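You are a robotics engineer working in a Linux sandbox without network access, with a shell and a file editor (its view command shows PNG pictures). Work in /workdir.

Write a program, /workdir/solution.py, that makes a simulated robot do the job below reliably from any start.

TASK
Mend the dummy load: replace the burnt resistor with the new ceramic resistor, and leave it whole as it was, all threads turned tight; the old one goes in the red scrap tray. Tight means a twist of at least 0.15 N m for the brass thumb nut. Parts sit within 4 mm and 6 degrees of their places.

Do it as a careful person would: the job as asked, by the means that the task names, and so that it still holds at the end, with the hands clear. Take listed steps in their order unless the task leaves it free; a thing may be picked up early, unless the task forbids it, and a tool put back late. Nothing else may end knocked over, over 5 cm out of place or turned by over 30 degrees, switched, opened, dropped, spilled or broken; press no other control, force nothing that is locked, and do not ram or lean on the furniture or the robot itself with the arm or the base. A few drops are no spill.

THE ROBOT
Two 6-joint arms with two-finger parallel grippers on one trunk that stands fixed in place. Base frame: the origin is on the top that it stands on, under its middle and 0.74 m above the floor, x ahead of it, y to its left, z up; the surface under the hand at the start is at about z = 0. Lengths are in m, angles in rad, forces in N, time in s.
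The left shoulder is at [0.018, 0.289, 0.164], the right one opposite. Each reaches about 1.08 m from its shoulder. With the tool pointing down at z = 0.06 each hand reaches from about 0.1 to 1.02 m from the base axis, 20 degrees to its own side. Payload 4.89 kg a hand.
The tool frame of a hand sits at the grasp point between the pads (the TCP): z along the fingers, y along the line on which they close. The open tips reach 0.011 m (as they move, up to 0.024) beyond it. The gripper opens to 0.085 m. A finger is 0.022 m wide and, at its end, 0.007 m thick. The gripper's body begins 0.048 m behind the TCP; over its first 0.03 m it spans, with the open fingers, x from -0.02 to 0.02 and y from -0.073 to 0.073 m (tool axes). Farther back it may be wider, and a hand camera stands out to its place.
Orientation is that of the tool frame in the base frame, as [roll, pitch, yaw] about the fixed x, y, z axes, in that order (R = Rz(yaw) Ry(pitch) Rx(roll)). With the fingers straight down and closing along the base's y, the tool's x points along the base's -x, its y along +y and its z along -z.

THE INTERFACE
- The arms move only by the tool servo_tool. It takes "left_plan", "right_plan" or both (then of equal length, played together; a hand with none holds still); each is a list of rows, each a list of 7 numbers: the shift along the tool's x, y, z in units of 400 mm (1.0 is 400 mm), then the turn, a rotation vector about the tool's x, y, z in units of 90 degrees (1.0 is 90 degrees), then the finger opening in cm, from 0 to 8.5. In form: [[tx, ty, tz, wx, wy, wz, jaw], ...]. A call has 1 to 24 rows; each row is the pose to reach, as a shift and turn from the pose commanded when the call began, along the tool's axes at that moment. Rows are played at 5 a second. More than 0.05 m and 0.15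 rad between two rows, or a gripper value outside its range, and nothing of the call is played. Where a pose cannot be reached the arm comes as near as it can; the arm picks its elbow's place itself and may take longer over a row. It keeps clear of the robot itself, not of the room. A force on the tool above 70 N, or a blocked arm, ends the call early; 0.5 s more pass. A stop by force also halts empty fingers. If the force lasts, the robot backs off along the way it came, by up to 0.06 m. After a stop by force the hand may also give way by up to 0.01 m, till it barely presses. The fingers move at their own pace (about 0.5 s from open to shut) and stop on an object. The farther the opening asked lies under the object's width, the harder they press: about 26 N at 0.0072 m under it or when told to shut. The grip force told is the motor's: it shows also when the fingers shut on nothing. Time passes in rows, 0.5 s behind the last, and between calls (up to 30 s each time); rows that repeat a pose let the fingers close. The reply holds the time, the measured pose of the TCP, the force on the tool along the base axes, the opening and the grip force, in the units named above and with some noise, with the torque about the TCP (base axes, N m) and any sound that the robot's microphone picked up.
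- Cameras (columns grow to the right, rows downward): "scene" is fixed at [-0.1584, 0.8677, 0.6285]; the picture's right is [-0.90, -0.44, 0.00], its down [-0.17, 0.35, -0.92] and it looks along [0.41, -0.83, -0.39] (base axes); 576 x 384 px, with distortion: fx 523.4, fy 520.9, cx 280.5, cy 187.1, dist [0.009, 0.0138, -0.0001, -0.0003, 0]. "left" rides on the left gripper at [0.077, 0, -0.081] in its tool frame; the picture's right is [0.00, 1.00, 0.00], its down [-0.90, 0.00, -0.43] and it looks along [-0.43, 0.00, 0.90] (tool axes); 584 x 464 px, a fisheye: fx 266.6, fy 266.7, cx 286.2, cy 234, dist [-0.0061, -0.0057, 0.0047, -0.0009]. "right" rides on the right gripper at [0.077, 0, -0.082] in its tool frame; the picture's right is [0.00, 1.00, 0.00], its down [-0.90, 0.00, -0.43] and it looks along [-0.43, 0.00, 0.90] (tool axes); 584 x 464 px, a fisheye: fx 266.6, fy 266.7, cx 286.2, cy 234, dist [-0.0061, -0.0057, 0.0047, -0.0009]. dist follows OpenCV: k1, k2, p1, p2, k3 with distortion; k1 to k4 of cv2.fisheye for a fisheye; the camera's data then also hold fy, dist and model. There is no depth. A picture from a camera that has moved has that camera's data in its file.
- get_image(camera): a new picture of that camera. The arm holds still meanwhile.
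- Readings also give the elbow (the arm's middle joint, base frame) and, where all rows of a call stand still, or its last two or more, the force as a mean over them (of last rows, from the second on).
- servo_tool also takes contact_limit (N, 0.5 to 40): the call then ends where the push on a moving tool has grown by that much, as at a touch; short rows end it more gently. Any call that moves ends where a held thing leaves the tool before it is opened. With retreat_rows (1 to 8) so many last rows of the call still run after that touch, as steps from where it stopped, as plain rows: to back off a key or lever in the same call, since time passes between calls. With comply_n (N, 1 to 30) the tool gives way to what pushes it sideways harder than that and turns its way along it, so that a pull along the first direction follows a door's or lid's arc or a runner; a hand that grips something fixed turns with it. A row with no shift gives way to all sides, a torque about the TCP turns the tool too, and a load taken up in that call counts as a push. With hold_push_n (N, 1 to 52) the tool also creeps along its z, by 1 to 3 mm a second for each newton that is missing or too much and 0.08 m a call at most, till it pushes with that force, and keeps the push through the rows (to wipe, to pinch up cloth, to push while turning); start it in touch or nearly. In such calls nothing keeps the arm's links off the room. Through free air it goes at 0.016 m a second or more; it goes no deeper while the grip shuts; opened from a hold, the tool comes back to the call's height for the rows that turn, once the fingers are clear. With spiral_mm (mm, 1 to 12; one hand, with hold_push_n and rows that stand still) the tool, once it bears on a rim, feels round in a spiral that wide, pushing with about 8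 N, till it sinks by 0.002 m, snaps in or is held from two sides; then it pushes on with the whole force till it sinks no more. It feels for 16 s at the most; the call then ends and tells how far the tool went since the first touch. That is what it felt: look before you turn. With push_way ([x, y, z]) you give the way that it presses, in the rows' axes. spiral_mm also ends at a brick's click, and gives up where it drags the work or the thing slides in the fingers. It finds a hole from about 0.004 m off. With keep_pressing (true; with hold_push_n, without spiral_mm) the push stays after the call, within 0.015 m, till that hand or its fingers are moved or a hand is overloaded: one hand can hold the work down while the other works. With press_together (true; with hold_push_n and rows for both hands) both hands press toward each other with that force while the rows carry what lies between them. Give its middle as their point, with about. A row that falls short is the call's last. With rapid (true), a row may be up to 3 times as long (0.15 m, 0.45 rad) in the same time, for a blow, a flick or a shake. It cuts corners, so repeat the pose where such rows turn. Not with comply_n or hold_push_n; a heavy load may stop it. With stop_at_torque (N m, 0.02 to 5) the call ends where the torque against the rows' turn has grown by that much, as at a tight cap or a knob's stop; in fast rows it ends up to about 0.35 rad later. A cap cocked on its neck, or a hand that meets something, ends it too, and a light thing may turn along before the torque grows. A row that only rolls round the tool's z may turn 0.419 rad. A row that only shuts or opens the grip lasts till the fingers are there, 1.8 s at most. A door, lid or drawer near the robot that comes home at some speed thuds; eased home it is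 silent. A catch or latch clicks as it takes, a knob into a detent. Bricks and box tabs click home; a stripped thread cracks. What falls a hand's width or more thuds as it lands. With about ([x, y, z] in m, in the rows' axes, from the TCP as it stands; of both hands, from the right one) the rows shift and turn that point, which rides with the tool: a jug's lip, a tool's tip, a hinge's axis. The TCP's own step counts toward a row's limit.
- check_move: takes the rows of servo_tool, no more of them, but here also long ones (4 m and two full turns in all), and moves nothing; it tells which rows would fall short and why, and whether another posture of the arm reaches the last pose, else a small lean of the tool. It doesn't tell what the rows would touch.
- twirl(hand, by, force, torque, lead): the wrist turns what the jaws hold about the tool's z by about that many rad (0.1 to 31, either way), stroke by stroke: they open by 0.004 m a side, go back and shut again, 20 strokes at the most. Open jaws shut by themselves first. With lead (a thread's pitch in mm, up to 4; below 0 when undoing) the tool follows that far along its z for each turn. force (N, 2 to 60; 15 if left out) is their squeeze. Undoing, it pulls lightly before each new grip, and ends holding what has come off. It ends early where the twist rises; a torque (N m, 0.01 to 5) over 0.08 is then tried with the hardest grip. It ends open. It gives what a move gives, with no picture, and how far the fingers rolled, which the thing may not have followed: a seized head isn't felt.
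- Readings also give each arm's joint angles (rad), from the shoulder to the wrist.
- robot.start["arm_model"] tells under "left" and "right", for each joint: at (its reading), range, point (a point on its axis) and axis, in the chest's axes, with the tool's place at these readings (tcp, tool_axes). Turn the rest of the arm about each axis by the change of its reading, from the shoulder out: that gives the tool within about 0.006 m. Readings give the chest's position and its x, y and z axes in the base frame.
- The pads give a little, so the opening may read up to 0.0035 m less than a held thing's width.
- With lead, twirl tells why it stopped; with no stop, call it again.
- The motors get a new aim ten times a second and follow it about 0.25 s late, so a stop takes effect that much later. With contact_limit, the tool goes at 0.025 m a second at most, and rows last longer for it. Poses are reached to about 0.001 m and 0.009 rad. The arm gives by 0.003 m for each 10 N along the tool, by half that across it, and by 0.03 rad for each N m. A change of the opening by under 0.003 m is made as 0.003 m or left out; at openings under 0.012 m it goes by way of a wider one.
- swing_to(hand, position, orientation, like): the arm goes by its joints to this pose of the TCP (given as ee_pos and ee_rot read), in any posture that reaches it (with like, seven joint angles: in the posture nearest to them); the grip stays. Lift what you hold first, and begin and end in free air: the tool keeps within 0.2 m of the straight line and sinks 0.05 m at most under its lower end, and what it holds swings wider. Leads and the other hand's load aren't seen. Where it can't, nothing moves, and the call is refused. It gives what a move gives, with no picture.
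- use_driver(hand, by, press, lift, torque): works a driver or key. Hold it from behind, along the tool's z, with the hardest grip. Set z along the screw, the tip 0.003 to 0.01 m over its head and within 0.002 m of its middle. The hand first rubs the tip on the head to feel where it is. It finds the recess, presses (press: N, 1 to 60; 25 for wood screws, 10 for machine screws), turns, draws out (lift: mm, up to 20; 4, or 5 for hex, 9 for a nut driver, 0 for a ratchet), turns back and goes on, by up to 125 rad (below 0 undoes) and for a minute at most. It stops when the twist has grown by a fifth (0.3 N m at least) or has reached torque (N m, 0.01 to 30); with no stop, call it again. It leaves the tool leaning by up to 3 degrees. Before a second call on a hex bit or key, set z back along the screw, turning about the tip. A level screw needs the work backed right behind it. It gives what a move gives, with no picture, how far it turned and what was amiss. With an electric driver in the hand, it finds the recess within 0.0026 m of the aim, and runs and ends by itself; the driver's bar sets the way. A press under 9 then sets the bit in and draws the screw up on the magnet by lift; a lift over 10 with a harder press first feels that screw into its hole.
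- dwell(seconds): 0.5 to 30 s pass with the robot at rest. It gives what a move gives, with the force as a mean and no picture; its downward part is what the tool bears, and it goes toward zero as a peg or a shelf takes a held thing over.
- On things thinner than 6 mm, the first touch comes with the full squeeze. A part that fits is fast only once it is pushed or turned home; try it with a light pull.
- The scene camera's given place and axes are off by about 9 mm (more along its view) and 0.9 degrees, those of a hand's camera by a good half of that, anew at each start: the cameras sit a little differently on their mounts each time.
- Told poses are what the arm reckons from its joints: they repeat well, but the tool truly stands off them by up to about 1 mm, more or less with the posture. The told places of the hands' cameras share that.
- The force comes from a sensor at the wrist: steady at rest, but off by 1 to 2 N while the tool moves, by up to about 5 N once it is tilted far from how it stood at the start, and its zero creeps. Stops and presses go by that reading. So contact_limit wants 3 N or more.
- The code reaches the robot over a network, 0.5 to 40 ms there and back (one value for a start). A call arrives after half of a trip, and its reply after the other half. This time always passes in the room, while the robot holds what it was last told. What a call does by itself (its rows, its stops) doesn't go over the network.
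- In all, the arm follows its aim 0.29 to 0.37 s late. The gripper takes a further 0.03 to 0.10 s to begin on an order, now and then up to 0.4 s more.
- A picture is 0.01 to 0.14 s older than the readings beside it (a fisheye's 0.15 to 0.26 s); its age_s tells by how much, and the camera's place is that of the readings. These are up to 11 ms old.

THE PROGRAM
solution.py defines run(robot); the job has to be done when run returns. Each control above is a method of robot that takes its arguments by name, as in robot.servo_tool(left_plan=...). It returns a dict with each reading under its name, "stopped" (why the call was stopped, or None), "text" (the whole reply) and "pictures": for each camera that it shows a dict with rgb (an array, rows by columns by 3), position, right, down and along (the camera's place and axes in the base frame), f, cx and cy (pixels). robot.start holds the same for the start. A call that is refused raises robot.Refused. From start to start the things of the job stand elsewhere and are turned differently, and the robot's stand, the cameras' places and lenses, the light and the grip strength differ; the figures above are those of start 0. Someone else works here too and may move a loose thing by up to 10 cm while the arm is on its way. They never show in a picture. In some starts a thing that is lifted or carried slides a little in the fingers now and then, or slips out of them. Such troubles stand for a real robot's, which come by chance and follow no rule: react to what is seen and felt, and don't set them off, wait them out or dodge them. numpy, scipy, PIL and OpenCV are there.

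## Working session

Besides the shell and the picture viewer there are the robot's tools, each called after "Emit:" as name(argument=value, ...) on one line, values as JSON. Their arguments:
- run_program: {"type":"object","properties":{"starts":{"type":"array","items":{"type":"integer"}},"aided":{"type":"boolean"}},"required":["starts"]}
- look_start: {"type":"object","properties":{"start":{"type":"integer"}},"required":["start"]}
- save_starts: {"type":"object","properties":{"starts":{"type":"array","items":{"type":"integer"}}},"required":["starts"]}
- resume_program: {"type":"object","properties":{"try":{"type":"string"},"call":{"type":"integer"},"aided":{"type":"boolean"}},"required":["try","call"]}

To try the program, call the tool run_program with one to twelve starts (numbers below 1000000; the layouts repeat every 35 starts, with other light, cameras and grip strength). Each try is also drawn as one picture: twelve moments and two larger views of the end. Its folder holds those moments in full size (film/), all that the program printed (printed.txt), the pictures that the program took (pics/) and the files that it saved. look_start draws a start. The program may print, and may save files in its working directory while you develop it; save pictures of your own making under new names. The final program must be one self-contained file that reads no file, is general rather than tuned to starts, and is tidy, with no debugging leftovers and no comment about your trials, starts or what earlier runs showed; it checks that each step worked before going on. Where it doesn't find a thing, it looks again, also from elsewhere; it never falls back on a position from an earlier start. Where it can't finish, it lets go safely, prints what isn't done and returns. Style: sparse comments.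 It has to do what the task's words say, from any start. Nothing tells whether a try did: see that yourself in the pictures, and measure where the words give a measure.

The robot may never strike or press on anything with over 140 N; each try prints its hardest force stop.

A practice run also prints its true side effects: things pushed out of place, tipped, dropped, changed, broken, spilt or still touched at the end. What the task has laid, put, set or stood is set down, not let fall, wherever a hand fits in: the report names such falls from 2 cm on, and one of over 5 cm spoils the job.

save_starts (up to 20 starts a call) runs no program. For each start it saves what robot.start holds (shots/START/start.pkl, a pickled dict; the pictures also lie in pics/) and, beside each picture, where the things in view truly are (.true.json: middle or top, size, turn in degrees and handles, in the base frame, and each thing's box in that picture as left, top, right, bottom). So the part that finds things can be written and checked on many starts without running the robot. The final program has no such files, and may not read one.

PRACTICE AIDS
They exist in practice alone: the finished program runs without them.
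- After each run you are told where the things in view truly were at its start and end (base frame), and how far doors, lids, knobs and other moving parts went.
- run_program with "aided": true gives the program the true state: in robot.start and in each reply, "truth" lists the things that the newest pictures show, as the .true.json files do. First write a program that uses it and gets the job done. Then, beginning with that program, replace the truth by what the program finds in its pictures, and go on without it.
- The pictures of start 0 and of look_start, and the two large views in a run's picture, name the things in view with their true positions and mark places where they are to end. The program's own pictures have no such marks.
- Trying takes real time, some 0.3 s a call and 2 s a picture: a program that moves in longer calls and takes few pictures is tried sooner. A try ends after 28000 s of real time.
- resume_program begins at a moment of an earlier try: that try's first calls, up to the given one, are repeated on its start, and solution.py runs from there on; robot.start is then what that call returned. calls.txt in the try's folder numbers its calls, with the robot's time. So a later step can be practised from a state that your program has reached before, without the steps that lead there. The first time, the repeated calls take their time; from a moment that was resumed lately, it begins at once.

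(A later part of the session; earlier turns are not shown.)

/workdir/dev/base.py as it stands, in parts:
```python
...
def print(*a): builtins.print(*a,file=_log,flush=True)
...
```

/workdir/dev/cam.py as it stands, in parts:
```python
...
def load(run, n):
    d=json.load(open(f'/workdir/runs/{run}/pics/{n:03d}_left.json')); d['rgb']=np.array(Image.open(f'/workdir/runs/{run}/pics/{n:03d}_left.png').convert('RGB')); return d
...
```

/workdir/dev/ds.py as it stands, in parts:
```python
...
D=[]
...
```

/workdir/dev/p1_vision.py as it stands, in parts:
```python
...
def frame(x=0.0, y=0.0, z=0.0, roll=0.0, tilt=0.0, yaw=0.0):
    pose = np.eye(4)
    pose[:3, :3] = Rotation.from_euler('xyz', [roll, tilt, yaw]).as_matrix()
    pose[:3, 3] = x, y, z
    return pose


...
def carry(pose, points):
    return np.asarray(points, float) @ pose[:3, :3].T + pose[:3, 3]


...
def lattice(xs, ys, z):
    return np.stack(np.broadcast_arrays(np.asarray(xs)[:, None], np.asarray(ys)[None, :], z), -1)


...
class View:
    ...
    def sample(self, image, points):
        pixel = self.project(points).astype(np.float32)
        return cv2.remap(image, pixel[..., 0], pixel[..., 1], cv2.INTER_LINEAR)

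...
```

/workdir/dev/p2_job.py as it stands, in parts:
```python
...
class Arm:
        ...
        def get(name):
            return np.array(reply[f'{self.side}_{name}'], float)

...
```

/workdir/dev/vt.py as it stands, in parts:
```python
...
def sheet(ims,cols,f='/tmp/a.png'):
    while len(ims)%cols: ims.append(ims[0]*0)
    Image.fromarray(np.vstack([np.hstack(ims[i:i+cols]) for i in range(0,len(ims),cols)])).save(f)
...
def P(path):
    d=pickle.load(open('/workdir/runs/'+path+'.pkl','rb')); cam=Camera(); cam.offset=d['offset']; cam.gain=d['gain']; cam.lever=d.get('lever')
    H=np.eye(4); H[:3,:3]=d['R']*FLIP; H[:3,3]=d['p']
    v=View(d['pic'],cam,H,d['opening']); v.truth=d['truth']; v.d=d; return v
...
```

```bash
cd /workdir; sed -n 420,700p dev/p2_job.py; cat dev/build.sh; cat dev/dbg.py; cat dev/drops.py | head -80
```

```text
    def release(self, pose, spare=SPARE_OPENING):
        self.lying[self.held] = pose
        self.held = None
        self.arm.grip(self.arm.opening + spare)

    def set_down(self, pose, spare=SPARE_OPENING):
        """Lowers the held part by touch onto a flat place and lets go."""
        arm, part, goal = self.arm, self.held, self.goal_for(pose)
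        self.travel(goal)
        if not arm.move(raised(goal, 0.012), step=0.005, contact_limit=4):
            arm.move(raised(goal, -0.014), step=0.0015, contact_limit=4)
        if arm.opening < 0.005:
            raise Setback(f'the {part.name} left the fingers')
        if abs(self.height_over(pose)) > 0.012:
            raise Setback(f'the {part.name} met something on the way down')
        self.note(f'set {self.height_over(pose) * 1000:.1f}')
        self.release(pose, spare)

    def insert(self, pose):
        """Lowers the held part by touch into its place on the load and lets go."""
        arm, part = self.arm, self.held
        self.travel(self.goal_for(pose))
        self.measure_held()
        for shift in ((0, 0), (0, 0), (1, 0), (-1, 0), (0, 1), (0, -1), (0, 0)):
            start = self.goal_for(pose) + np.r_[0.0007 * np.array(shift), part.entry + 0.003, 0, 0, 0]
            if arm.aim[Z] < start[Z] - 0.001:
                arm.move(start, step=0.004)
            if not arm.move(start, step=0.004, contact_limit=4):
                arm.settle(start, *((0.00045, STUDS[1]) if part in (HOOD, BAR) else (0.0003,)))
                if not arm.rise(-part.entry - 0.009, step=0.001, contact_limit=4):
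                    raise Setback(f'the {part.name} found nothing to rest on')
            self.note(f'down {shift} {self.height_over(pose) * 1000:.1f} F {arm.force}')
            if self.height_over(pose) > 0.002:
                self.measure_held()
            if self.height_over(pose) < 0.45 * part.entry:
                return self.release(pose)
            if self.height_over(pose) > part.entry + 0.006:
                break
        raise Setback(f'the {part.name} does not go into its place')

    def check_seated(self, part):
        seat = self.seat(part)
        view = self.look_down(seat)
        pose, share = fit([view], part.edges, seat, part.free if part is HOOD else FLAT)
        self.note(f'seated {share:.2f}', between(seat, pose))
        if share < 0.5 or (abs(numbers(between(seat, pose))) > [0.0025, 0.0025, 0.0025, 0.04, 0.03, 0.08]).any():
            raise Setback(f'the {part.name} does not sit in its place')
        if part is HOOD:
            self.hood_play = between(seat, fit([view], part.edges, seat)[0])
        del self.lying[part]
        self.fitted.add(part)

    def recover(self):
        """Gets the hand empty and clear after a setback."""
        arm = self.arm
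        arm.wait()
        if self.held and arm.opening > 0.005 and self.spot is not None:
            if arm.at[Z] < self.board + TRAVEL_HEIGHT - 0.02:
                arm.rise(0.02, step=0.005, contact_limit=8)
            spot, self.spot = self.spot, None
            try:
                self.set_down(spot)
            except Setback:
                if arm.opening > 0.005:
                    self.set_down(self.free_spot(self.held))
        self.held = None
        if arm.jaw == 0:
            arm.grip(arm.opening + SPARE_OPENING)
        self.travel(np.r_[arm.aim[:3], 0, 0, arm.aim[YAW]])

    # Threads

    def grip_nut(self, nut, top, sense):
        """Takes the nut with the wrist at the end of its range from which it can turn in that sense."""
        self.close_on(nut, np.r_[top + UP * nut.grip, 0, 0, wrist_middle(top) - sense * (WRIST_RANGE - 0.1)], nut.size[Y])

    def wind_back(self, nut, top, sense):
        arm = self.arm
        arm.grip(nut.size[Y] + SPARE_OPENING)
        arm.aim = arm.at.copy() if (abs(arm.aim - arm.at)[ROLL:] > 0.012).any() else arm.aim
        arm.spin(arm.wrist - sense * WRIST_RANGE)
        top[Z] = self.board + nut.seat + np.clip(self.turns[nut] * PITCH, 0, THREAD + 0.0005)
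        hand = np.r_[top + UP * nut.grip, 0, 0, arm.aim[YAW]]
        arm.move(hand)
        arm.settle(hand, 0.0006)
        self.shut_on(nut, nut.size[Y])

    def turn_nut(self, nut, angle, **options):
        before = self.arm.at[YAW]
        stopped = self.arm.spin(angle, PITCH, **options)
        self.turns[nut] += (self.arm.at[YAW] - before) / (2 * np.pi)
        return stopped

    def comes_free(self):
        arm = self.arm
        arm.wait()
        bearing, start = arm.force[Z], arm.aim
        arm.rise(0.002, step=0.002, still=3, contact_limit=5)
        if arm.force[Z] - bearing > -3:
            return True
        arm.move(start, step=0.002)
        return False

    def unscrew(self, nut):
        arm, spot = self.arm, self.free_spot(nut)
        top = self.find_on_stud(nut)
        self.grip_nut(nut, top, 1)
        while self.turns[nut] < 12:
            self.turn_nut(nut, arm.wrist + WRIST_RANGE)
            if self.turns[nut] > THREAD / PITCH + 0.3 and self.comes_free():
                self.hold(nut, arm.pose @ frame(z=-nut.grip))
                if not arm.rise(nut.entry + 0.002, step=0.002, contact_limit=5):
                    self.turns[nut], self.spot = THREAD / PITCH, spot
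                    return self.set_down(spot)
                self.held = None
                self.fitted.add(nut)
                del self.lying[nut]
            self.wind_back(nut, top, 1)
        raise Failure(f'the {nut.name} does not come off')

    def steady_twist(self):
        readings = []
        for _ in range(3):
            self.arm.wait()
            readings.append(self.arm.twist)
        return np.mean(readings)

    def tighten(self, nut):
        arm = self.arm
        top = self.find_on_stud(nut)
        self.grip_nut(nut, top, -1)
        arm.rise(-0.0008)
        while self.turns[nut] > -5:
            if self.turn_nut(nut, arm.wrist - WRIST_RANGE, stop_at_torque=0.07) and self.nip_up(nut, top):
                return
            self.wind_back(nut, top, -1)
        raise Failure(f'the {nut.name} does not get tight')

    def nip_up(self, nut, top):
        """Turns on in small steps till the twist is enough; tells whether it got there."""
        arm = self.arm
        arm.grip(nut.size[Y] + SPARE_OPENING)
        arm.aim = arm.at.copy()
        if arm.wrist > WRIST_RANGE - 1.8:
            arm.spin(arm.wrist - WRIST_RANGE + 2)
        hand = np.r_[top[:2], arm.at[Z], 0, 0, arm.aim[YAW]]
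        arm.move(hand)
        arm.settle(hand, 0.0005)
        slack, twists = self.steady_twist(), [0.0, 0.0]
        self.shut_on(nut, nut.size[Y])
        while len(twists) < 14 and (len(twists) < 6 or twists[-1] > 0.06):
            self.turn_nut(nut, -0.09, pace=0.05)
            twists.append(arm.twist - slack)
            self.note(f'twist {self.turns[nut]:.2f} {twists[-1]:.3f} {slack:.3f}')
            if twists[-1] > TIGHT and twists[-2] > TIGHT_ENOUGH or min(twists[-3:]) > TIGHT_ENOUGH:
                arm.grip(nut.size[Y] + SPARE_OPENING)
                return True
        return False

    # The steps

    def make_room(self):
        idle = Arm(self.robot, IDLE_HAND)
        for x, y, z, yaw in ((0.42, idle.aim[Y], 0.4, 0), (0.4, 0.53, 0.5, 0.6), (0.22, 0.62, 0.62, 1.3),
                             (0.06, 0.63, 0.66, 2.0)):
            idle.move((x, y, z, 0, 0, yaw))

    def rests_on_board(self, part, pose):
        return pose[2, 3] < self.board + part.size[2] + 0.001 and not self.on_load(pose)

    def take_off(self, part):
        if part in self.fitted and part.round:
            return self.unscrew(part)
        if part in self.fitted:
            spot = self.free_spot(part)
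            pose, _ = fit([self.track_load()], part.edges, self.seat(part), reaches=(4, 3, 2, 1.5))
        else:
            pose = self.find(part)
            if self.rests_on_board(part, pose):
                return
            spot = self.free_spot(part)
        self.pick_up(part, pose, spot)
        self.set_down(spot)

    def find_burnt(self):
        view = self.track_load()
        patch = lattice([-0.005, 0.005], np.linspace(-0.012, 0.012, 7), 0.0)
        lights = [np.median(view.sample(view.smooth[..., 1], carry(self.load @ frame(x, 0, BURNT.seat), patch)))
                  for x in POCKETS]
        if min(lights) > 0.7 * np.median(lights):
            raise Setback('no resistor looks burnt')
        self.places[BURNT] = self.places[RESISTOR] = POCKETS[int(np.argmin(lights))]
        self.label = max((imprint(view, pose) for pose in self.old_resistors()), key=np.std)

    def in_tray(self):
        tray = self.find(TRAY)
        view = self.look_down(tray)
        floor = self.board + TRAY_FLOOR + BURNT.size[2]
        return any((abs(between(tray, pose)[:2, 3]) < TRAY.size[:2] / 2 - 0.005).all()
                   for pose, _ in candidates(view, BURNT, floor, 'red'))

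    def scrap_burnt(self):
        if BURNT not in self.fitted and self.in_tray():
            del self.lying[BURNT]
            return
        spot = self.free_spot(BURNT)
        self.find(TRAY)
        self.track_load()
        try:
            self.pick_up(BURNT, self.seat(BURNT), spot, (frame(z=BURNT.grip), BURNT.size[Y]))
        except Setback:
            if BURNT in self.fitted or self.held:
                raise
            self.pick_up(BURNT, self.find(BURNT), spot)
        tray = turned_near(self.lying[TRAY], wrist_middle(self.lying[TRAY][:2, 3]) + heading(self.inside))
        self.set_down(level(tray, self.board + TRAY_FLOOR + BURNT.size[2]), 0.005)
        if not self.in_tray():
            raise Setback('the burnt resistor is not in the tray')
        del self.lying[BURNT]

    def fetch(self, part):
        """Picks a loose part up the way it has to be held to go in, putting it straight first if need be."""
        for _ in range(2):
            pose = self.find(part)
            grasp = self.grasp_for(part, pose)
            if grasp[1] == part.size[Y] and self.rests_on_board(part, pose):
                return self.pick_up(part, pose, pose, grasp)
            spot = self.free_spot(part)
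            self.pick_up(part, pose, spot, grasp)
            self.set_down(spot)
        raise Setback(f'the {part.name} lies awkwardly')

    def put_on(self, part):
        self.track_load()
        self.fetch(part)
        self.insert(self.seat(part))
        self.check_seated(part)

    def start_nut(self, nut):
        self.track_load()
        self.fetch(nut)
        self.insert(self.seat(nut) @ frame(z=THREAD))
        self.turns[nut] = THREAD / PITCH
        self.find_on_stud(nut)
        del self.lying[nut]
        self.fitted.add(nut)

    def last_look(self):
        next(self.surveys())

    def steps(self):
        steps = [('making room for the working arm', self.make_room), ('finding the dummy load', self.find_load)]
        steps += [(f'taking the {part.name} off', partial(self.take_off, part)) for part in (*NUTS, HOOD, BAR)]
        steps += [('finding the burnt resistor', self.find_burnt), ('scrapping the burnt resistor', self.scrap_burnt)]
        steps += [(f'fitting the {part.name}', partial(self.put_on, part)) for part in (RESISTOR, BAR, HOOD)]
        steps += [(f'putting the {nut.name} on', partial(self.start_nut, nut)) for nut in NUTS]
        steps += [(f'tightening the {nut.name}', partial(self.tighten, nut)) for nut in NUTS]
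        return steps + [('the last look', self.last_look)]

    def persist(self, step, attempts=2):
        for _ in range(attempts):
            try:
                return step()
            except Setback as trouble:
                print(f'Trying again: {trouble}.')
                self.recover()
        raise Failure('it went wrong time after time')


def run(robot):
    job = Job(robot)
    for name, step in job.steps():
        job.note('STEP ' + name)
        job.persist(step)
cd /workdir/dev; cat p1_vision.py p2_job.py > sol.py; cp sol.py ../solution.py
[ "$1" = dbg ] && cat dbg.py >> ../solution.py
python -m pyflakes sol.py 2>/dev/null; python -c "import sol"


# ---- debug wrapper
import pickle, builtins, traceback, time
_log = open('log.txt', 'w')
np.set_printoptions(linewidth=200, suppress=True, precision=2)
def L(*a): builtins.print(*a, file=_log, flush=True)
def _mm(p): n = numbers(p); return np.r_[n[:3]*1000, np.degrees(n[3:])].round(1)
class _Spy:
    def __init__(s, robot): s._r = robot; s.n = 0; s.truth = None; s.t = 0
    def __getattr__(s, k):
        f = getattr(s._r, k)
        if k in ('start', 'Refused'): return f
        def g(**kw):
            r = f(**kw); s.n += 1; s.t = r.get('time_s', s.t)
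            if k == 'get_image': s.truth = r.get('truth')
            elif k != 'check_move':
                extra = [l for l in r['text'].split('\n') if not l.startswith(('right_', 'left_', 'chest', 'time_s', 'right joints allow', 'left joints allow'))]
                plan = kw.get('right_plan')
                L(f'  . {s.n} t={s.t:.0f}', k, len(plan) if plan else '', {a: b for a, b in kw.items() if 'plan' not in a} or '', np.array(r['right_ee_pos'])*1000, r['right_ee_rot'], 'F', r['right_ft_force'], 'M', r['right_moment'], 'op', r['right_opening'], r['right_gripper_force'], 'j7', r['right_joint angles'][6], '|'.join(extra).replace('changed by as much as was asked; the commanded pose now lies on the row', '~')[:200])
            return r
        return g
_picture, _fit, _run = Job.picture, fit, run
_count = [0]
def _pic(self):
    v = _picture(self); _count[0] += 1
    T = self.robot.truth
    pickle.dump(dict(pic=v.picture, p=v.hand[:3, 3], R=v.hand[:3, :3]*FLIP, opening=v.opening, truth=T, lever=self.camera.lever, lying={k.name: q for k, q in self.lying.items()}, fitted=[k.name for k in self.fitted], offset=self.camera.offset, gain=self.camera.gain, load=self.load, held=self.held and (self.held.name, self.inside)), open('p%03d.pkl' % _count[0], 'wb'))
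    L('PIC', _count[0], [(o['name'][:9], o['centre'], o['yaw'], o['tilt']) for o in T or [] if 'centre' in o and not any(w in o['name'] for w in ('board', 'leaflet', 'duster'))])
    return v
Job.picture = _pic
def fit(views, edges, pose, *a, **k):
    p, s = _fit(views, edges, pose, *a, **k); L('  fit', len(edges), _mm(pose), '->', _mm(p), round(float(s), 2), ('off', _mm(views[0].camera.offset)) if k.get('calibrate') else ''); return p, s
Job.note = lambda self, tag, pose=None: L('NOTE', tag, f't={self.robot.t:.0f} call={self.robot.n} pic={_count[0]}', _mm(pose) if pose is not None else '')
def _init(self, *a): Exception.__init__(self, *a); L('EXC', type(self).__name__, *a)
Setback.__init__ = _init; Failure.__init__ = _init
def run(robot):
    spy = _Spy(robot)
    try: _run(spy)
    except Exception: L(traceback.format_exc()); print('CRASH', traceback.format_exc()[-120:])
    L('END', spy.t, spy.n, 'cpu', time.process_time())

# ---- dataset of dropped things
_rng = np.random.default_rng()
_TN = {'right thumb nut': 'brass thumb nut', 'left thumb nut': 'brass thumb nut', 'hood': 'grey vented hood', 'clamp bar': 'orange clamp bar', 'new resistor': 'ceramic resistor', 'burnt resistor': 'burnt resistor'}
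class _Done(Exception): pass
def _drop(self, pose, spare=0):
    part, arm = self.held, self.arm
    goal = self.goal_for(pose); self.travel(arm.aim); goal[Z] = arm.aim[Z]
    f = _rng.uniform(0.1, 1.0); goal = arm.aim + f * (goal - arm.aim)
    tilted = _rng.random() < (0.6 if part not in (HOOD, BAR) else 0.35)
    if tilted:
        goal[TILT if part not in (HOOD, BAR) else ROLL] = _rng.uniform(0.4, 1.0) if part not in (HOOD, BAR) else _rng.choice([-0.7, 0.7]); goal[Z] += 0.015
        if part not in (HOOD, BAR) and not arm.reaches(goal): goal[TILT] = 0.3
    arm.move(goal); arm.grip(arm.opening + 0.012); self.held = None
    at = arm.at.copy(); g = arm.aim.copy(); g[ROLL] = g[TILT] = 0; arm.move(g)
    self.look_down(frame(*at[:3]))
    T = [o for o in self.robot.truth if o['name'] == _TN[part.name] and 'centre' in o and not any(np.hypot(*(np.array(o['centre'][:2]) - q[:2, 3])) < 0.006 for q in [self.seat(n) for n in NUTS if n in self.fitted] * part.round + [self.load @ frame(x) for x in POCKETS if x != self.places.get(BURNT)] * (part is RESISTOR) + [q for k, q in self.lying.items() if k is not part])]
    if not T: L('NOTE lost', part.name); self.lying.pop(part, None); return
    o = min(T, key=lambda o: np.hypot(*(np.array(o['centre'][:2]) - at[:2])))
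    c = frame(*o['centre'], yaw=np.radians(o['yaw'])); first = _count[0] + 1
    for dx, dy in ((0, 0), (-0.06, 0), (0, 0.09), (0, -0.09)):
        self.look_down(frame(*c[:3, 3], yaw=heading(self.load)) @ frame(dx, dy))
    L('NOTE DROP', repr((part.name, round(f, 2), bool(tilted), first, _count[0], o)))
    self.lying[part] = c @ frame(z=part.size[2] / 2)
    if self.on_load(c) and not part.round or part.round and self.on_load(c) and part is NUTS[1]: raise _Done
Job.set_down = _drop
def _steps(self):
    s = _old_steps(self)[:7]
    def burnt():
        self.pick_up(BURNT, self.seat(BURNT), None, (frame(z=BURNT.grip), BURNT.size[Y])); self.set_down(self.bench @ frame(-0.13, 0.05))
    def new():
        self.fetch(RESISTOR); self.set_down(self.seat(RESISTOR))
    return s + [('burnt', burnt), ('new', new)]
_old_steps = Job.steps; Job.steps = _steps
```

```bash
cd /workdir/dev; cat ds.py vt.py | cut -c1-220; python - <<'E'
from ds import D
for i,d in enumerate(D):
    o=d['o'] if isinstance(d,dict) else None
    print(i,d['name'][:9],int(d['tilted']),o['centre'],o['yaw'],o['tilt'],o.get('size'))
print(D[0]['o'])
E
```

```text
from vt import *
import glob,ast,re
D=[]
for f in sorted(glob.glob('/workdir/runs/024_start*/log.txt')):
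    for l in open(f):
        if l.startswith('NOTE DROP'):
            name,fr,tilted,a,b,o=ast.literal_eval(l[10:])
            D.append(dict(run=f.split('/')[3],name=name,f=fr,tilted=tilted,pics=[f"{f.split('/')[3]}/p{k:03d}" for k in range(a,b+1)],o=o))
def crop(v,c,half,size=150):
    px=v.project(np.array(c)); d=np.linalg.norm(v.eye-c); z=size/(2*half/d*266)
    M=np.array([[z,0,size/2-z*px[0]],[0,z,size/2-z*px[1]]]); return cv2.warpAffine(np.clip(v.rgb*1.25,0,255).astype(np.uint8),M,(size,size),flags=cv2.INTER_CUBIC)
def label(im,t): cv2.putText(im,t,(2,11),0,0.4,(255,255,0),1,cv2.LINE_AA); return im
if __name__=='__main__':
    import sys
    ims=[]
    for i,d in enumerate(D):
        if re.search(sys.argv[1],d['name']) and d['pics']:
            o=d['o']; half=0.03 if 'nut' in d['name'] else 0.04 if 'resis' in d['name'] else 0.11
            for k in map(int,sys.argv[2]):
                ims.append(label(crop(P(d['pics'][min(k,len(d['pics'])-1)]),o['centre'],half,int(sys.argv[4])),f"{i} {'T' if d['tilted'] else ''} t{o['tilt']} z{o['centre'][2]*1000:.0f}"))
    sheet(ims,int(sys.argv[3]))
from p1_vision import *
import pickle,time
from PIL import Image
np.set_printoptions(linewidth=200,suppress=True,precision=2)
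def V(path,cam,opening=0.085):
    d=pickle.load(open('/workdir/runs/'+path+'.pkl','rb'))
    H=np.eye(4); H[:3,:3]=d['R']*FLIP; H[:3,3]=d['p']
    v=View(d['pic'],cam,H,d.get('opening',opening)); v.truth=d['truth']; return v
def CAM(st):
    c=Camera()
    for i in range(2): c.balance(V(f'009_start{st}/v00',c))
    return c
def draw(v,edges,pose,reach=1.5,blinds=(),zoom=3,size=600):
    P,px,n,s=v.find_edges(edges,pose,reach,blinds); uv=v.project(carry(pose,P))
    c=(uv.max(0)+uv.min(0))/2; z=min(8,size/((uv.max(0)-uv.min(0)).max()+30))
    M=np.array([[z,0,size/2-z*c[0]],[0,z,size/2-z*c[1]]]); im=cv2.warpAffine(np.clip(v.rgb*1.3,0,255).astype(np.uint8),M,(size,size),flags=cv2.INTER_CUBIC)
    for a,b,k,m in zip(uv,px,s,n):
        ok=k and abs((a-b)@m)<0.9
        cv2.circle(im,tuple(np.round((M@np.r_[a,1])*16).astype(int)),20,(0,255,255) if ok else (255,0,255),-1,cv2.LINE_AA,4)
    return im
def sheet(ims,cols,f='/tmp/a.png'):
    while len(ims)%cols: ims.append(ims[0]*0)
    Image.fromarray(np.vstack([np.hstack(ims[i:i+cols]) for i in range(0,len(ims),cols)])).save(f)
def mm(p): n=numbers(p); return np.r_[n[:3]*1000,np.degrees(n[3:])]
def P(path):
    d=pickle.load(open('/workdir/runs/'+path+'.pkl','rb')); cam=Camera(); cam.offset=d['offset']; cam.gain=d['gain']; cam.lever=d.get('lever')
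    H=np.eye(4); H[:3,:3]=d['R']*FLIP; H[:3,3]=d['p']
    v=View(d['pic'],cam,H,d['opening']); v.truth=d['truth']; v.d=d; return v
PARTS={p.name:p for p in (*NUTS,HOOD,BAR,RESISTOR,BURNT,TRAY)}
0 right thu 1 [0.35, -0.033, 0.022] -109.0 90 [0.025, 0.024, 0.014]
1 left thum 1 [0.451, 0.21, 0.022] -68.0 90 [0.025, 0.024, 0.014]
2 hood 0 [0.223, 0.135, 0.023] -89.0 162 [0.158, 0.056, 0.03]
3 clamp bar 0 [0.439, 0.112, 0.015] -90.0 0 [0.144, 0.016, 0.009]
4 burnt res 1 [0.333, -0.01, 0.019] -64.0 0 [0.016, 0.04, 0.017]
5 new resis 0 [0.389, 0.018, 0.019] -62.0 0 [0.016, 0.04, 0.017]
6 right thu 1 [0.412, -0.038, 0.022] 31.0 90 [0.025, 0.024, 0.014]
7 left thum 1 [0.423, 0.544, 0.014] 93.0 92 [0.025, 0.024, 0.014]
8 hood 0 [0.286, 0.127, 0.025] -87.0 180 [0.158, 0.056, 0.03]
9 clamp bar 1 [0.445, 0.129, 0.015] -90.0 180 [0.144, 0.016, 0.009]
10 burnt res 1 [0.36, -0.031, 0.019] -105.0 0 [0.016, 0.04, 0.017]
11 new resis 1 [0.418, -0.017, 0.018] 41.0 90 [0.016, 0.04, 0.017]
12 right thu 1 [0.186, -0.098, 0.022] -141.0 90 [0.025, 0.024, 0.014]
13 left thum 0 [0.234, 0.213, 0.017] -78.0 0 [0.025, 0.024, 0.014]
14 hood 0 [0.195, 0.084, 0.025] -88.0 180 [0.158, 0.056, 0.03]
15 clamp bar 0 [0.423, 0.095, 0.015] -90.0 0 [0.144, 0.016, 0.009]
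16 burnt res 1 [0.301, -0.083, 0.018] -125.0 90 [0.016, 0.04, 0.017]
17 new resis 1 [0.427, -0.01, 0.018] 2.0 90 [0.016, 0.04, 0.017]
18 right thu 0 [0.18, -0.042, 0.017] -93.0 0 [0.025, 0.024, 0.014]
19 left thum 1 [0.205, 0.195, 0.017] 2.0 0 [0.025, 0.024, 0.014]
20 hood 0 [0.138, 0.082, 0.025] -89.0 180 [0.158, 0.056, 0.03]
21 clamp bar 0 [0.371, 0.079, 0.015] -90.0 0 [0.144, 0.016, 0.009]
22 burnt res 1 [0.228, -0.052, 0.018] -98.0 90 [0.016, 0.04, 0.017]
23 new resis 0 [0.355, -0.081, 0.018] -85.0 90 [0.016, 0.04, 0.017]
24 right thu 1 [0.269, -0.109, 0.017] 11.0 0 [0.025, 0.024, 0.014]
25 left thum 1 [0.387, 0.141, 0.017] 112.0 0 [0.025, 0.024, 0.014]
26 hood 0 [0.25, 0.036, 0.025] -89.0 0 [0.158, 0.056, 0.03]
27 clamp bar 1 [0.407, 0.079, 0.018] -99.0 90 [0.144, 0.016, 0.009]
28 burnt res 0 [0.278, 0.052, 0.049] 161.0 177 [0.016, 0.04, 0.017]
29 new resis 1 [0.372, -0.116, 0.019] -92.0 0 [0.016, 0.04, 0.017]
30 new resis 1 [0.36, -0.094, 0.019] -121.0 0 [0.016, 0.04, 0.017]
31 right thu 1 [0.27, -0.064, 0.017] 3.0 0 [0.025, 0.024, 0.014]
32 left thum 1 [0.267, 0.357, 0.022] 108.0 90 [0.025, 0.024, 0.014]
33 hood 0 [0.27, 0.08, 0.069] -90.0 30 [0.158, 0.056, 0.03]
34 right thu 0 [0.184, -0.039, 0.017] -67.0 0 [0.025, 0.024, 0.014]
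35 left thum 1 [0.198, 0.075, 0.022] -104.0 90 [0.025, 0.024, 0.014]
36 hood 1 [0.163, 0.125, 0.025] -90.0 180 [0.158, 0.056, 0.03]
37 clamp bar 1 [0.283, 0.093, 0.064] -100.0 180 [0.144, 0.016, 0.009]
38 right thu 1 [0.28, -0.03, 0.024] 142.0 128 [0.025, 0.024, 0.014]
39 left thum 1 [0.102, 0.676, 0.012] 111.0 90 [0.025, 0.024, 0.014]
40 hood 1 [0.206, 0.134, 0.025] -91.0 180 [0.158, 0.056, 0.03]
41 clamp bar 1 [0.41, 0.13, 0.015] -86.0 180 [0.144, 0.016, 0.009]
42 burnt res 1 [0.289, 0.03, 0.019] 91.0 180 [0.016, 0.04, 0.017]
43 right thu 1 [0.16, -0.088, 0.017] 8.0 180 [0.025, 0.024, 0.014]
44 left thum 1 [0.31, 0.33, 0.022] 68.0 90 [0.025, 0.024, 0.014]
45 hood 0 [0.125, 0.086, 0.024] -92.0 161 [0.158, 0.056, 0.03]
46 clamp bar 0 [0.313, 0.079, 0.047] -90.0 0 [0.144, 0.016, 0.009]
47 right thu 1 [0.272, -0.03, 0.017] 103.0 180 [0.025, 0.024, 0.014]
48 left thum 0 [0.247, 0.253, 0.017] -68.0 0 [0.025, 0.024, 0.014]
49 hood 0 [0.316, 0.131, 0.068] -90.0 26 [0.158, 0.056, 0.03]
50 right thu 1 [0.35, -0.068, 0.02] -3.0 35 [0.025, 0.024, 0.014]
51 left thum 1 [0.234, 0.023, 0.017] -41.0 0 [0.025, 0.024, 0.014]
52 hood 0 [0.234, 0.144, 0.025] -90.0 0 [0.158, 0.056, 0.03]
53 clamp bar 0 [0.391, 0.03, 0.015] -90.0 0 [0.144, 0.016, 0.009]
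54 burnt res 1 [0.304, -0.16, 0.019] -176.0 0 [0.016, 0.04, 0.017]
55 new resis 0 [0.367, -0.022, 0.05] 177.0 5 [0.016, 0.04, 0.017]
56 right thu 1 [0.376, -0.006, 0.017] -5.0 0 [0.025, 0.024, 0.014]
57 left thum 1 [0.417, 0.196, 0.022] 139.0 90 [0.025, 0.024, 0.014]
58 hood 1 [0.246, 0.135, 0.025] -88.0 0 [0.158, 0.056, 0.03]
59 clamp bar 1 [0.361, 0.072, 0.048] -90.0 156 [0.144, 0.016, 0.009]
{'name': 'brass thumb nut', 'centre': [0.35, -0.033, 0.022], 'size': [0.025, 0.024, 0.014], 'yaw': -109.0, 'tilt': 90, 'foot_top_z': [0.008, 0.037]}
```

```bash
cd /workdir/dev; python ds.py 'burnt' 0123 8 170
```

```text
(no output)
```

View /tmp/a.png

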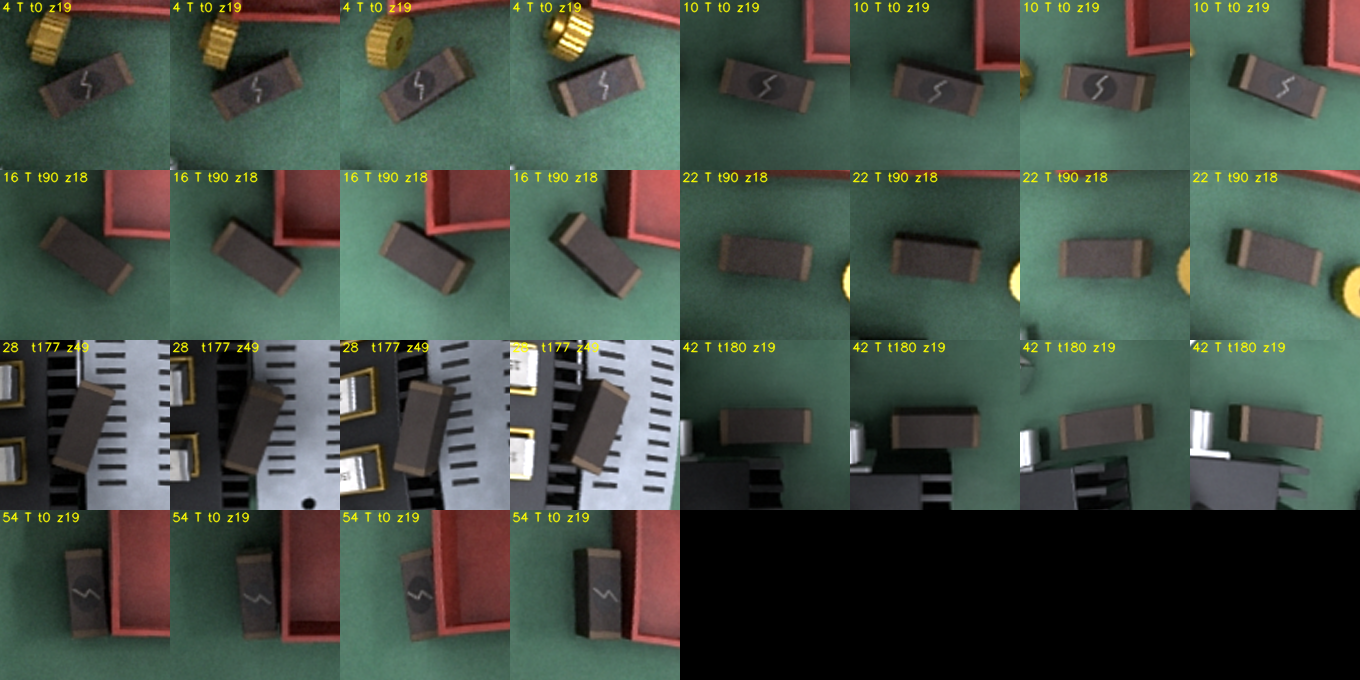

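```bash
cd /workdir/dev; python - <<'E'
from ds import *
for i in (4,10,16,22,28,42,54):
    d=D[i]; out=[]
    for p in d['pics'][:3]:
        v=P(p); c=frame(*d['o']['centre'],yaw=np.radians(d['o']['yaw']))
        def st(pts):
            s=v.sample(v.smooth,pts).reshape(-1,3)+2; m=np.median(s,0); return np.r_[np.log(m[0]/m[1]),np.log(m[2]/m[1]),m[1],np.log(s[:,0]/s[:,2]).std()]
        b=st(carry(c,lattice(np.linspace(-.004,.004,5),np.r_[-.014,-.012,.012,.014],.008)))
        L=v.d['load']; s=st(carry(L,lattice(np.linspace(-.06,.06,25),np.r_[-.029,.029],.032)))
        print(i,b,s)
E
```

```text
4 [ 0.13 -0.   47.08  0.03] [-0.01  0.08 34.75  0.06]
4 [ 0.12 -0.02 50.95  0.02] [ 0.    0.09 33.78  0.07]
4 [ 0.13 -0.01 60.99  0.02] [ 0.    0.04 40.31  0.13]
10 [ 0.1  -0.01 43.35  0.02] [-0.02  0.06 41.41  0.04]
10 [ 0.1  -0.   47.45  0.01] [-0.02  0.07 40.52  0.01]
10 [ 0.11 -0.   61.12  0.02] [-0.    0.01 40.99  0.08]
16 [ 0.13 -0.03 37.75  0.03] [-0.    0.09 46.96  0.03]
16 [ 0.11 -0.03 47.91  0.02] [ 0.    0.09 42.59  0.03]
16 [ 0.09 -0.02 62.76  0.03] [ 0.01 -0.01 43.92  0.07]
22 [ 0.11 -0.04 45.13  0.02] [ 0.01  0.08 41.22  0.05]
22 [ 0.1  -0.04 42.51  0.02] [-0.03  0.04 37.17  0.07]
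22 [ 0.1   0.01 64.66  0.01] [-0.01  0.06 48.2   0.21]
28 [ 0.09 -0.02 42.13  0.01] [-0.03  0.06 32.45  0.01]
28 [ 0.09 -0.03 38.85  0.01] [-0.02  0.07 33.07  0.01]
28 [ 0.09 -0.01 56.36  0.01] [-0.03 -0.05 42.38  0.13]
42 [ 0.09 -0.02 35.7   0.01] [-0.02  0.07 34.87  0.03]
42 [ 0.09 -0.02 40.83  0.01] [-0.02  0.08 46.44  0.03]
42 [ 0.08 -0.01 57.48  0.01] [-0.01  0.04 50.1   0.13]
54 [ 0.12 -0.02 38.16  0.01] [-0.03  0.09 39.74  0.03]
54 [ 0.11 -0.01 37.44  0.02] [-0.02  0.08 31.27  0.02]
54 [ 0.1  -0.01 51.68  0.01] [-0.05  0.02 34.07  0.05]
```

```bash
cd /workdir/dev; python ds.py 'nut' 02 12 115
```

```text
(no output)
```

View /tmp/a.png

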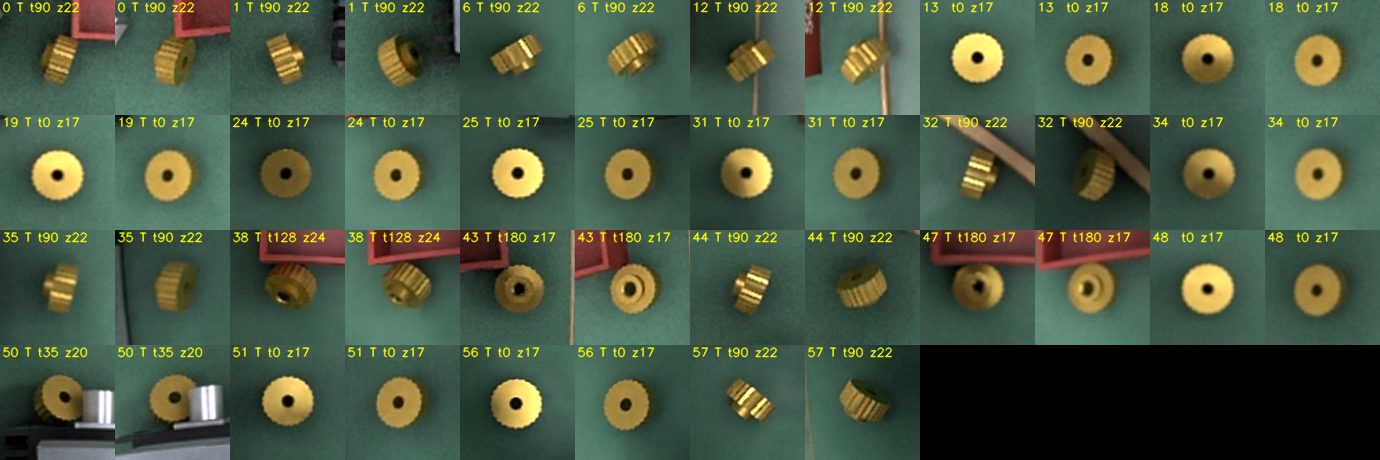

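```bash
cd /workdir/dev; python - <<'E'
from vt import *
import json,glob
s=pickle.load(open(sorted(glob.glob('/workdir/shots/*/start.pkl'))[0],'rb'))
m=s['arm_model']['right']
print({k:(v if k!='joints' else '') for k,v in m.items()} if isinstance(m,dict) else m)
for j in m['joints']: print(j)
ims=[]
for f in sorted(glob.glob('/workdir/shots/*/start.pkl'))[:2]:
    s=pickle.load(open(f,'rb')); p=s['pictures']['scene']; im=cv2.resize(p['rgb'],None,fx=1.2,fy=1.2,interpolation=cv2.INTER_CUBIC); ims.append(im)
sheet(ims,2)
E
```

```text
{'at': [-0.13648, -0.02356, 0.0, 1.75371, 1.7298, 1.57097, -0.13666], 'range': [[-2.96706, 2.96706], [-1.65806, 1.95477], [0.0, 0.0], [0.03491, 2.86234], [-1.15192, 4.76475], [-2.96706, 2.96706], [-3.05433, 3.05433]], 'point': [[0.06, -0.42, 0.0], [0.0788, -0.2833, 0.0], [0.0788, -0.2833, 0.0], [0.051, -0.4117, 0.4249], [0.4344, -0.4643, 0.3627], [0.4517, -0.3385, 0.3627], [0.5508, -0.3521, 0.2627]], 'axis': [[0.0, 0.0, 1.0], [0.136, 0.9907, 0.0], [0.0, 0.0, 0.0], [0.136, 0.9907, 0.0], [-0.136, -0.9907, 0.0], [-0.9907, 0.136, 0.0003], [-0.0004, -0.0001, -1.0]], 'slides': [False, False, False, False, False, False, False], 'tcp': [0.5507, -0.3522, 0.1207], 'tool_axes': [[-1.0, -0.0002, 0.0004], [-0.0002, 1.0, -0.0001], [-0.0004, -0.0001, -1.0]]}Traceback (most recent call last):
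  File "<stdin>", line 6, in <module>
KeyError: 'joints'
```

View /tmp/a.png

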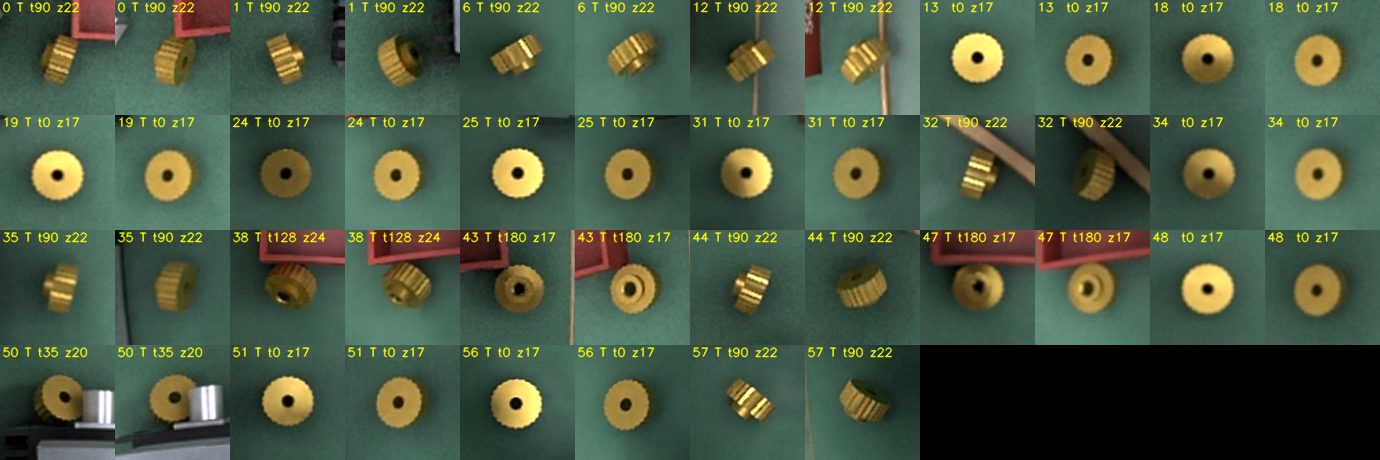

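View /workdir/start0/pics/000_scene.png

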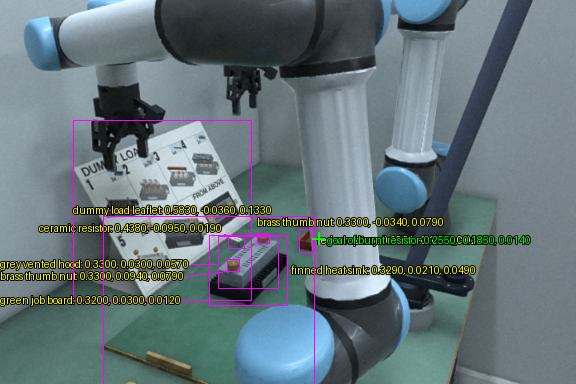

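```bash
cd /workdir; ls runs/024_start*/ | head -12; ls runs/024_start*/film | head -16; ls -d runs/024*
```

```text
runs/024_start10/:
calls.txt
film
film.png
log.txt
p001.pkl
p002.pkl
p003.pkl
p004.pkl
p005.pkl
p006.pkl
p007.pkl
runs/024_start10/film:
00_0s.png
01_24s.png
02_42s.png
03_69s.png
04_95s.png
05_114s.png
06_148s.png
07_177s.png
08_221s.png
09_277s.png
10_324s.png
11_399s.png

runs/024_start11/film:
00_0s.png
runs/024_start10
runs/024_start11
runs/024_start12
runs/024_start13
runs/024_start15
runs/024_start2
runs/024_start3
runs/024_start4
runs/024_start5
runs/024_start6
runs/024_start7
runs/024_start8
```

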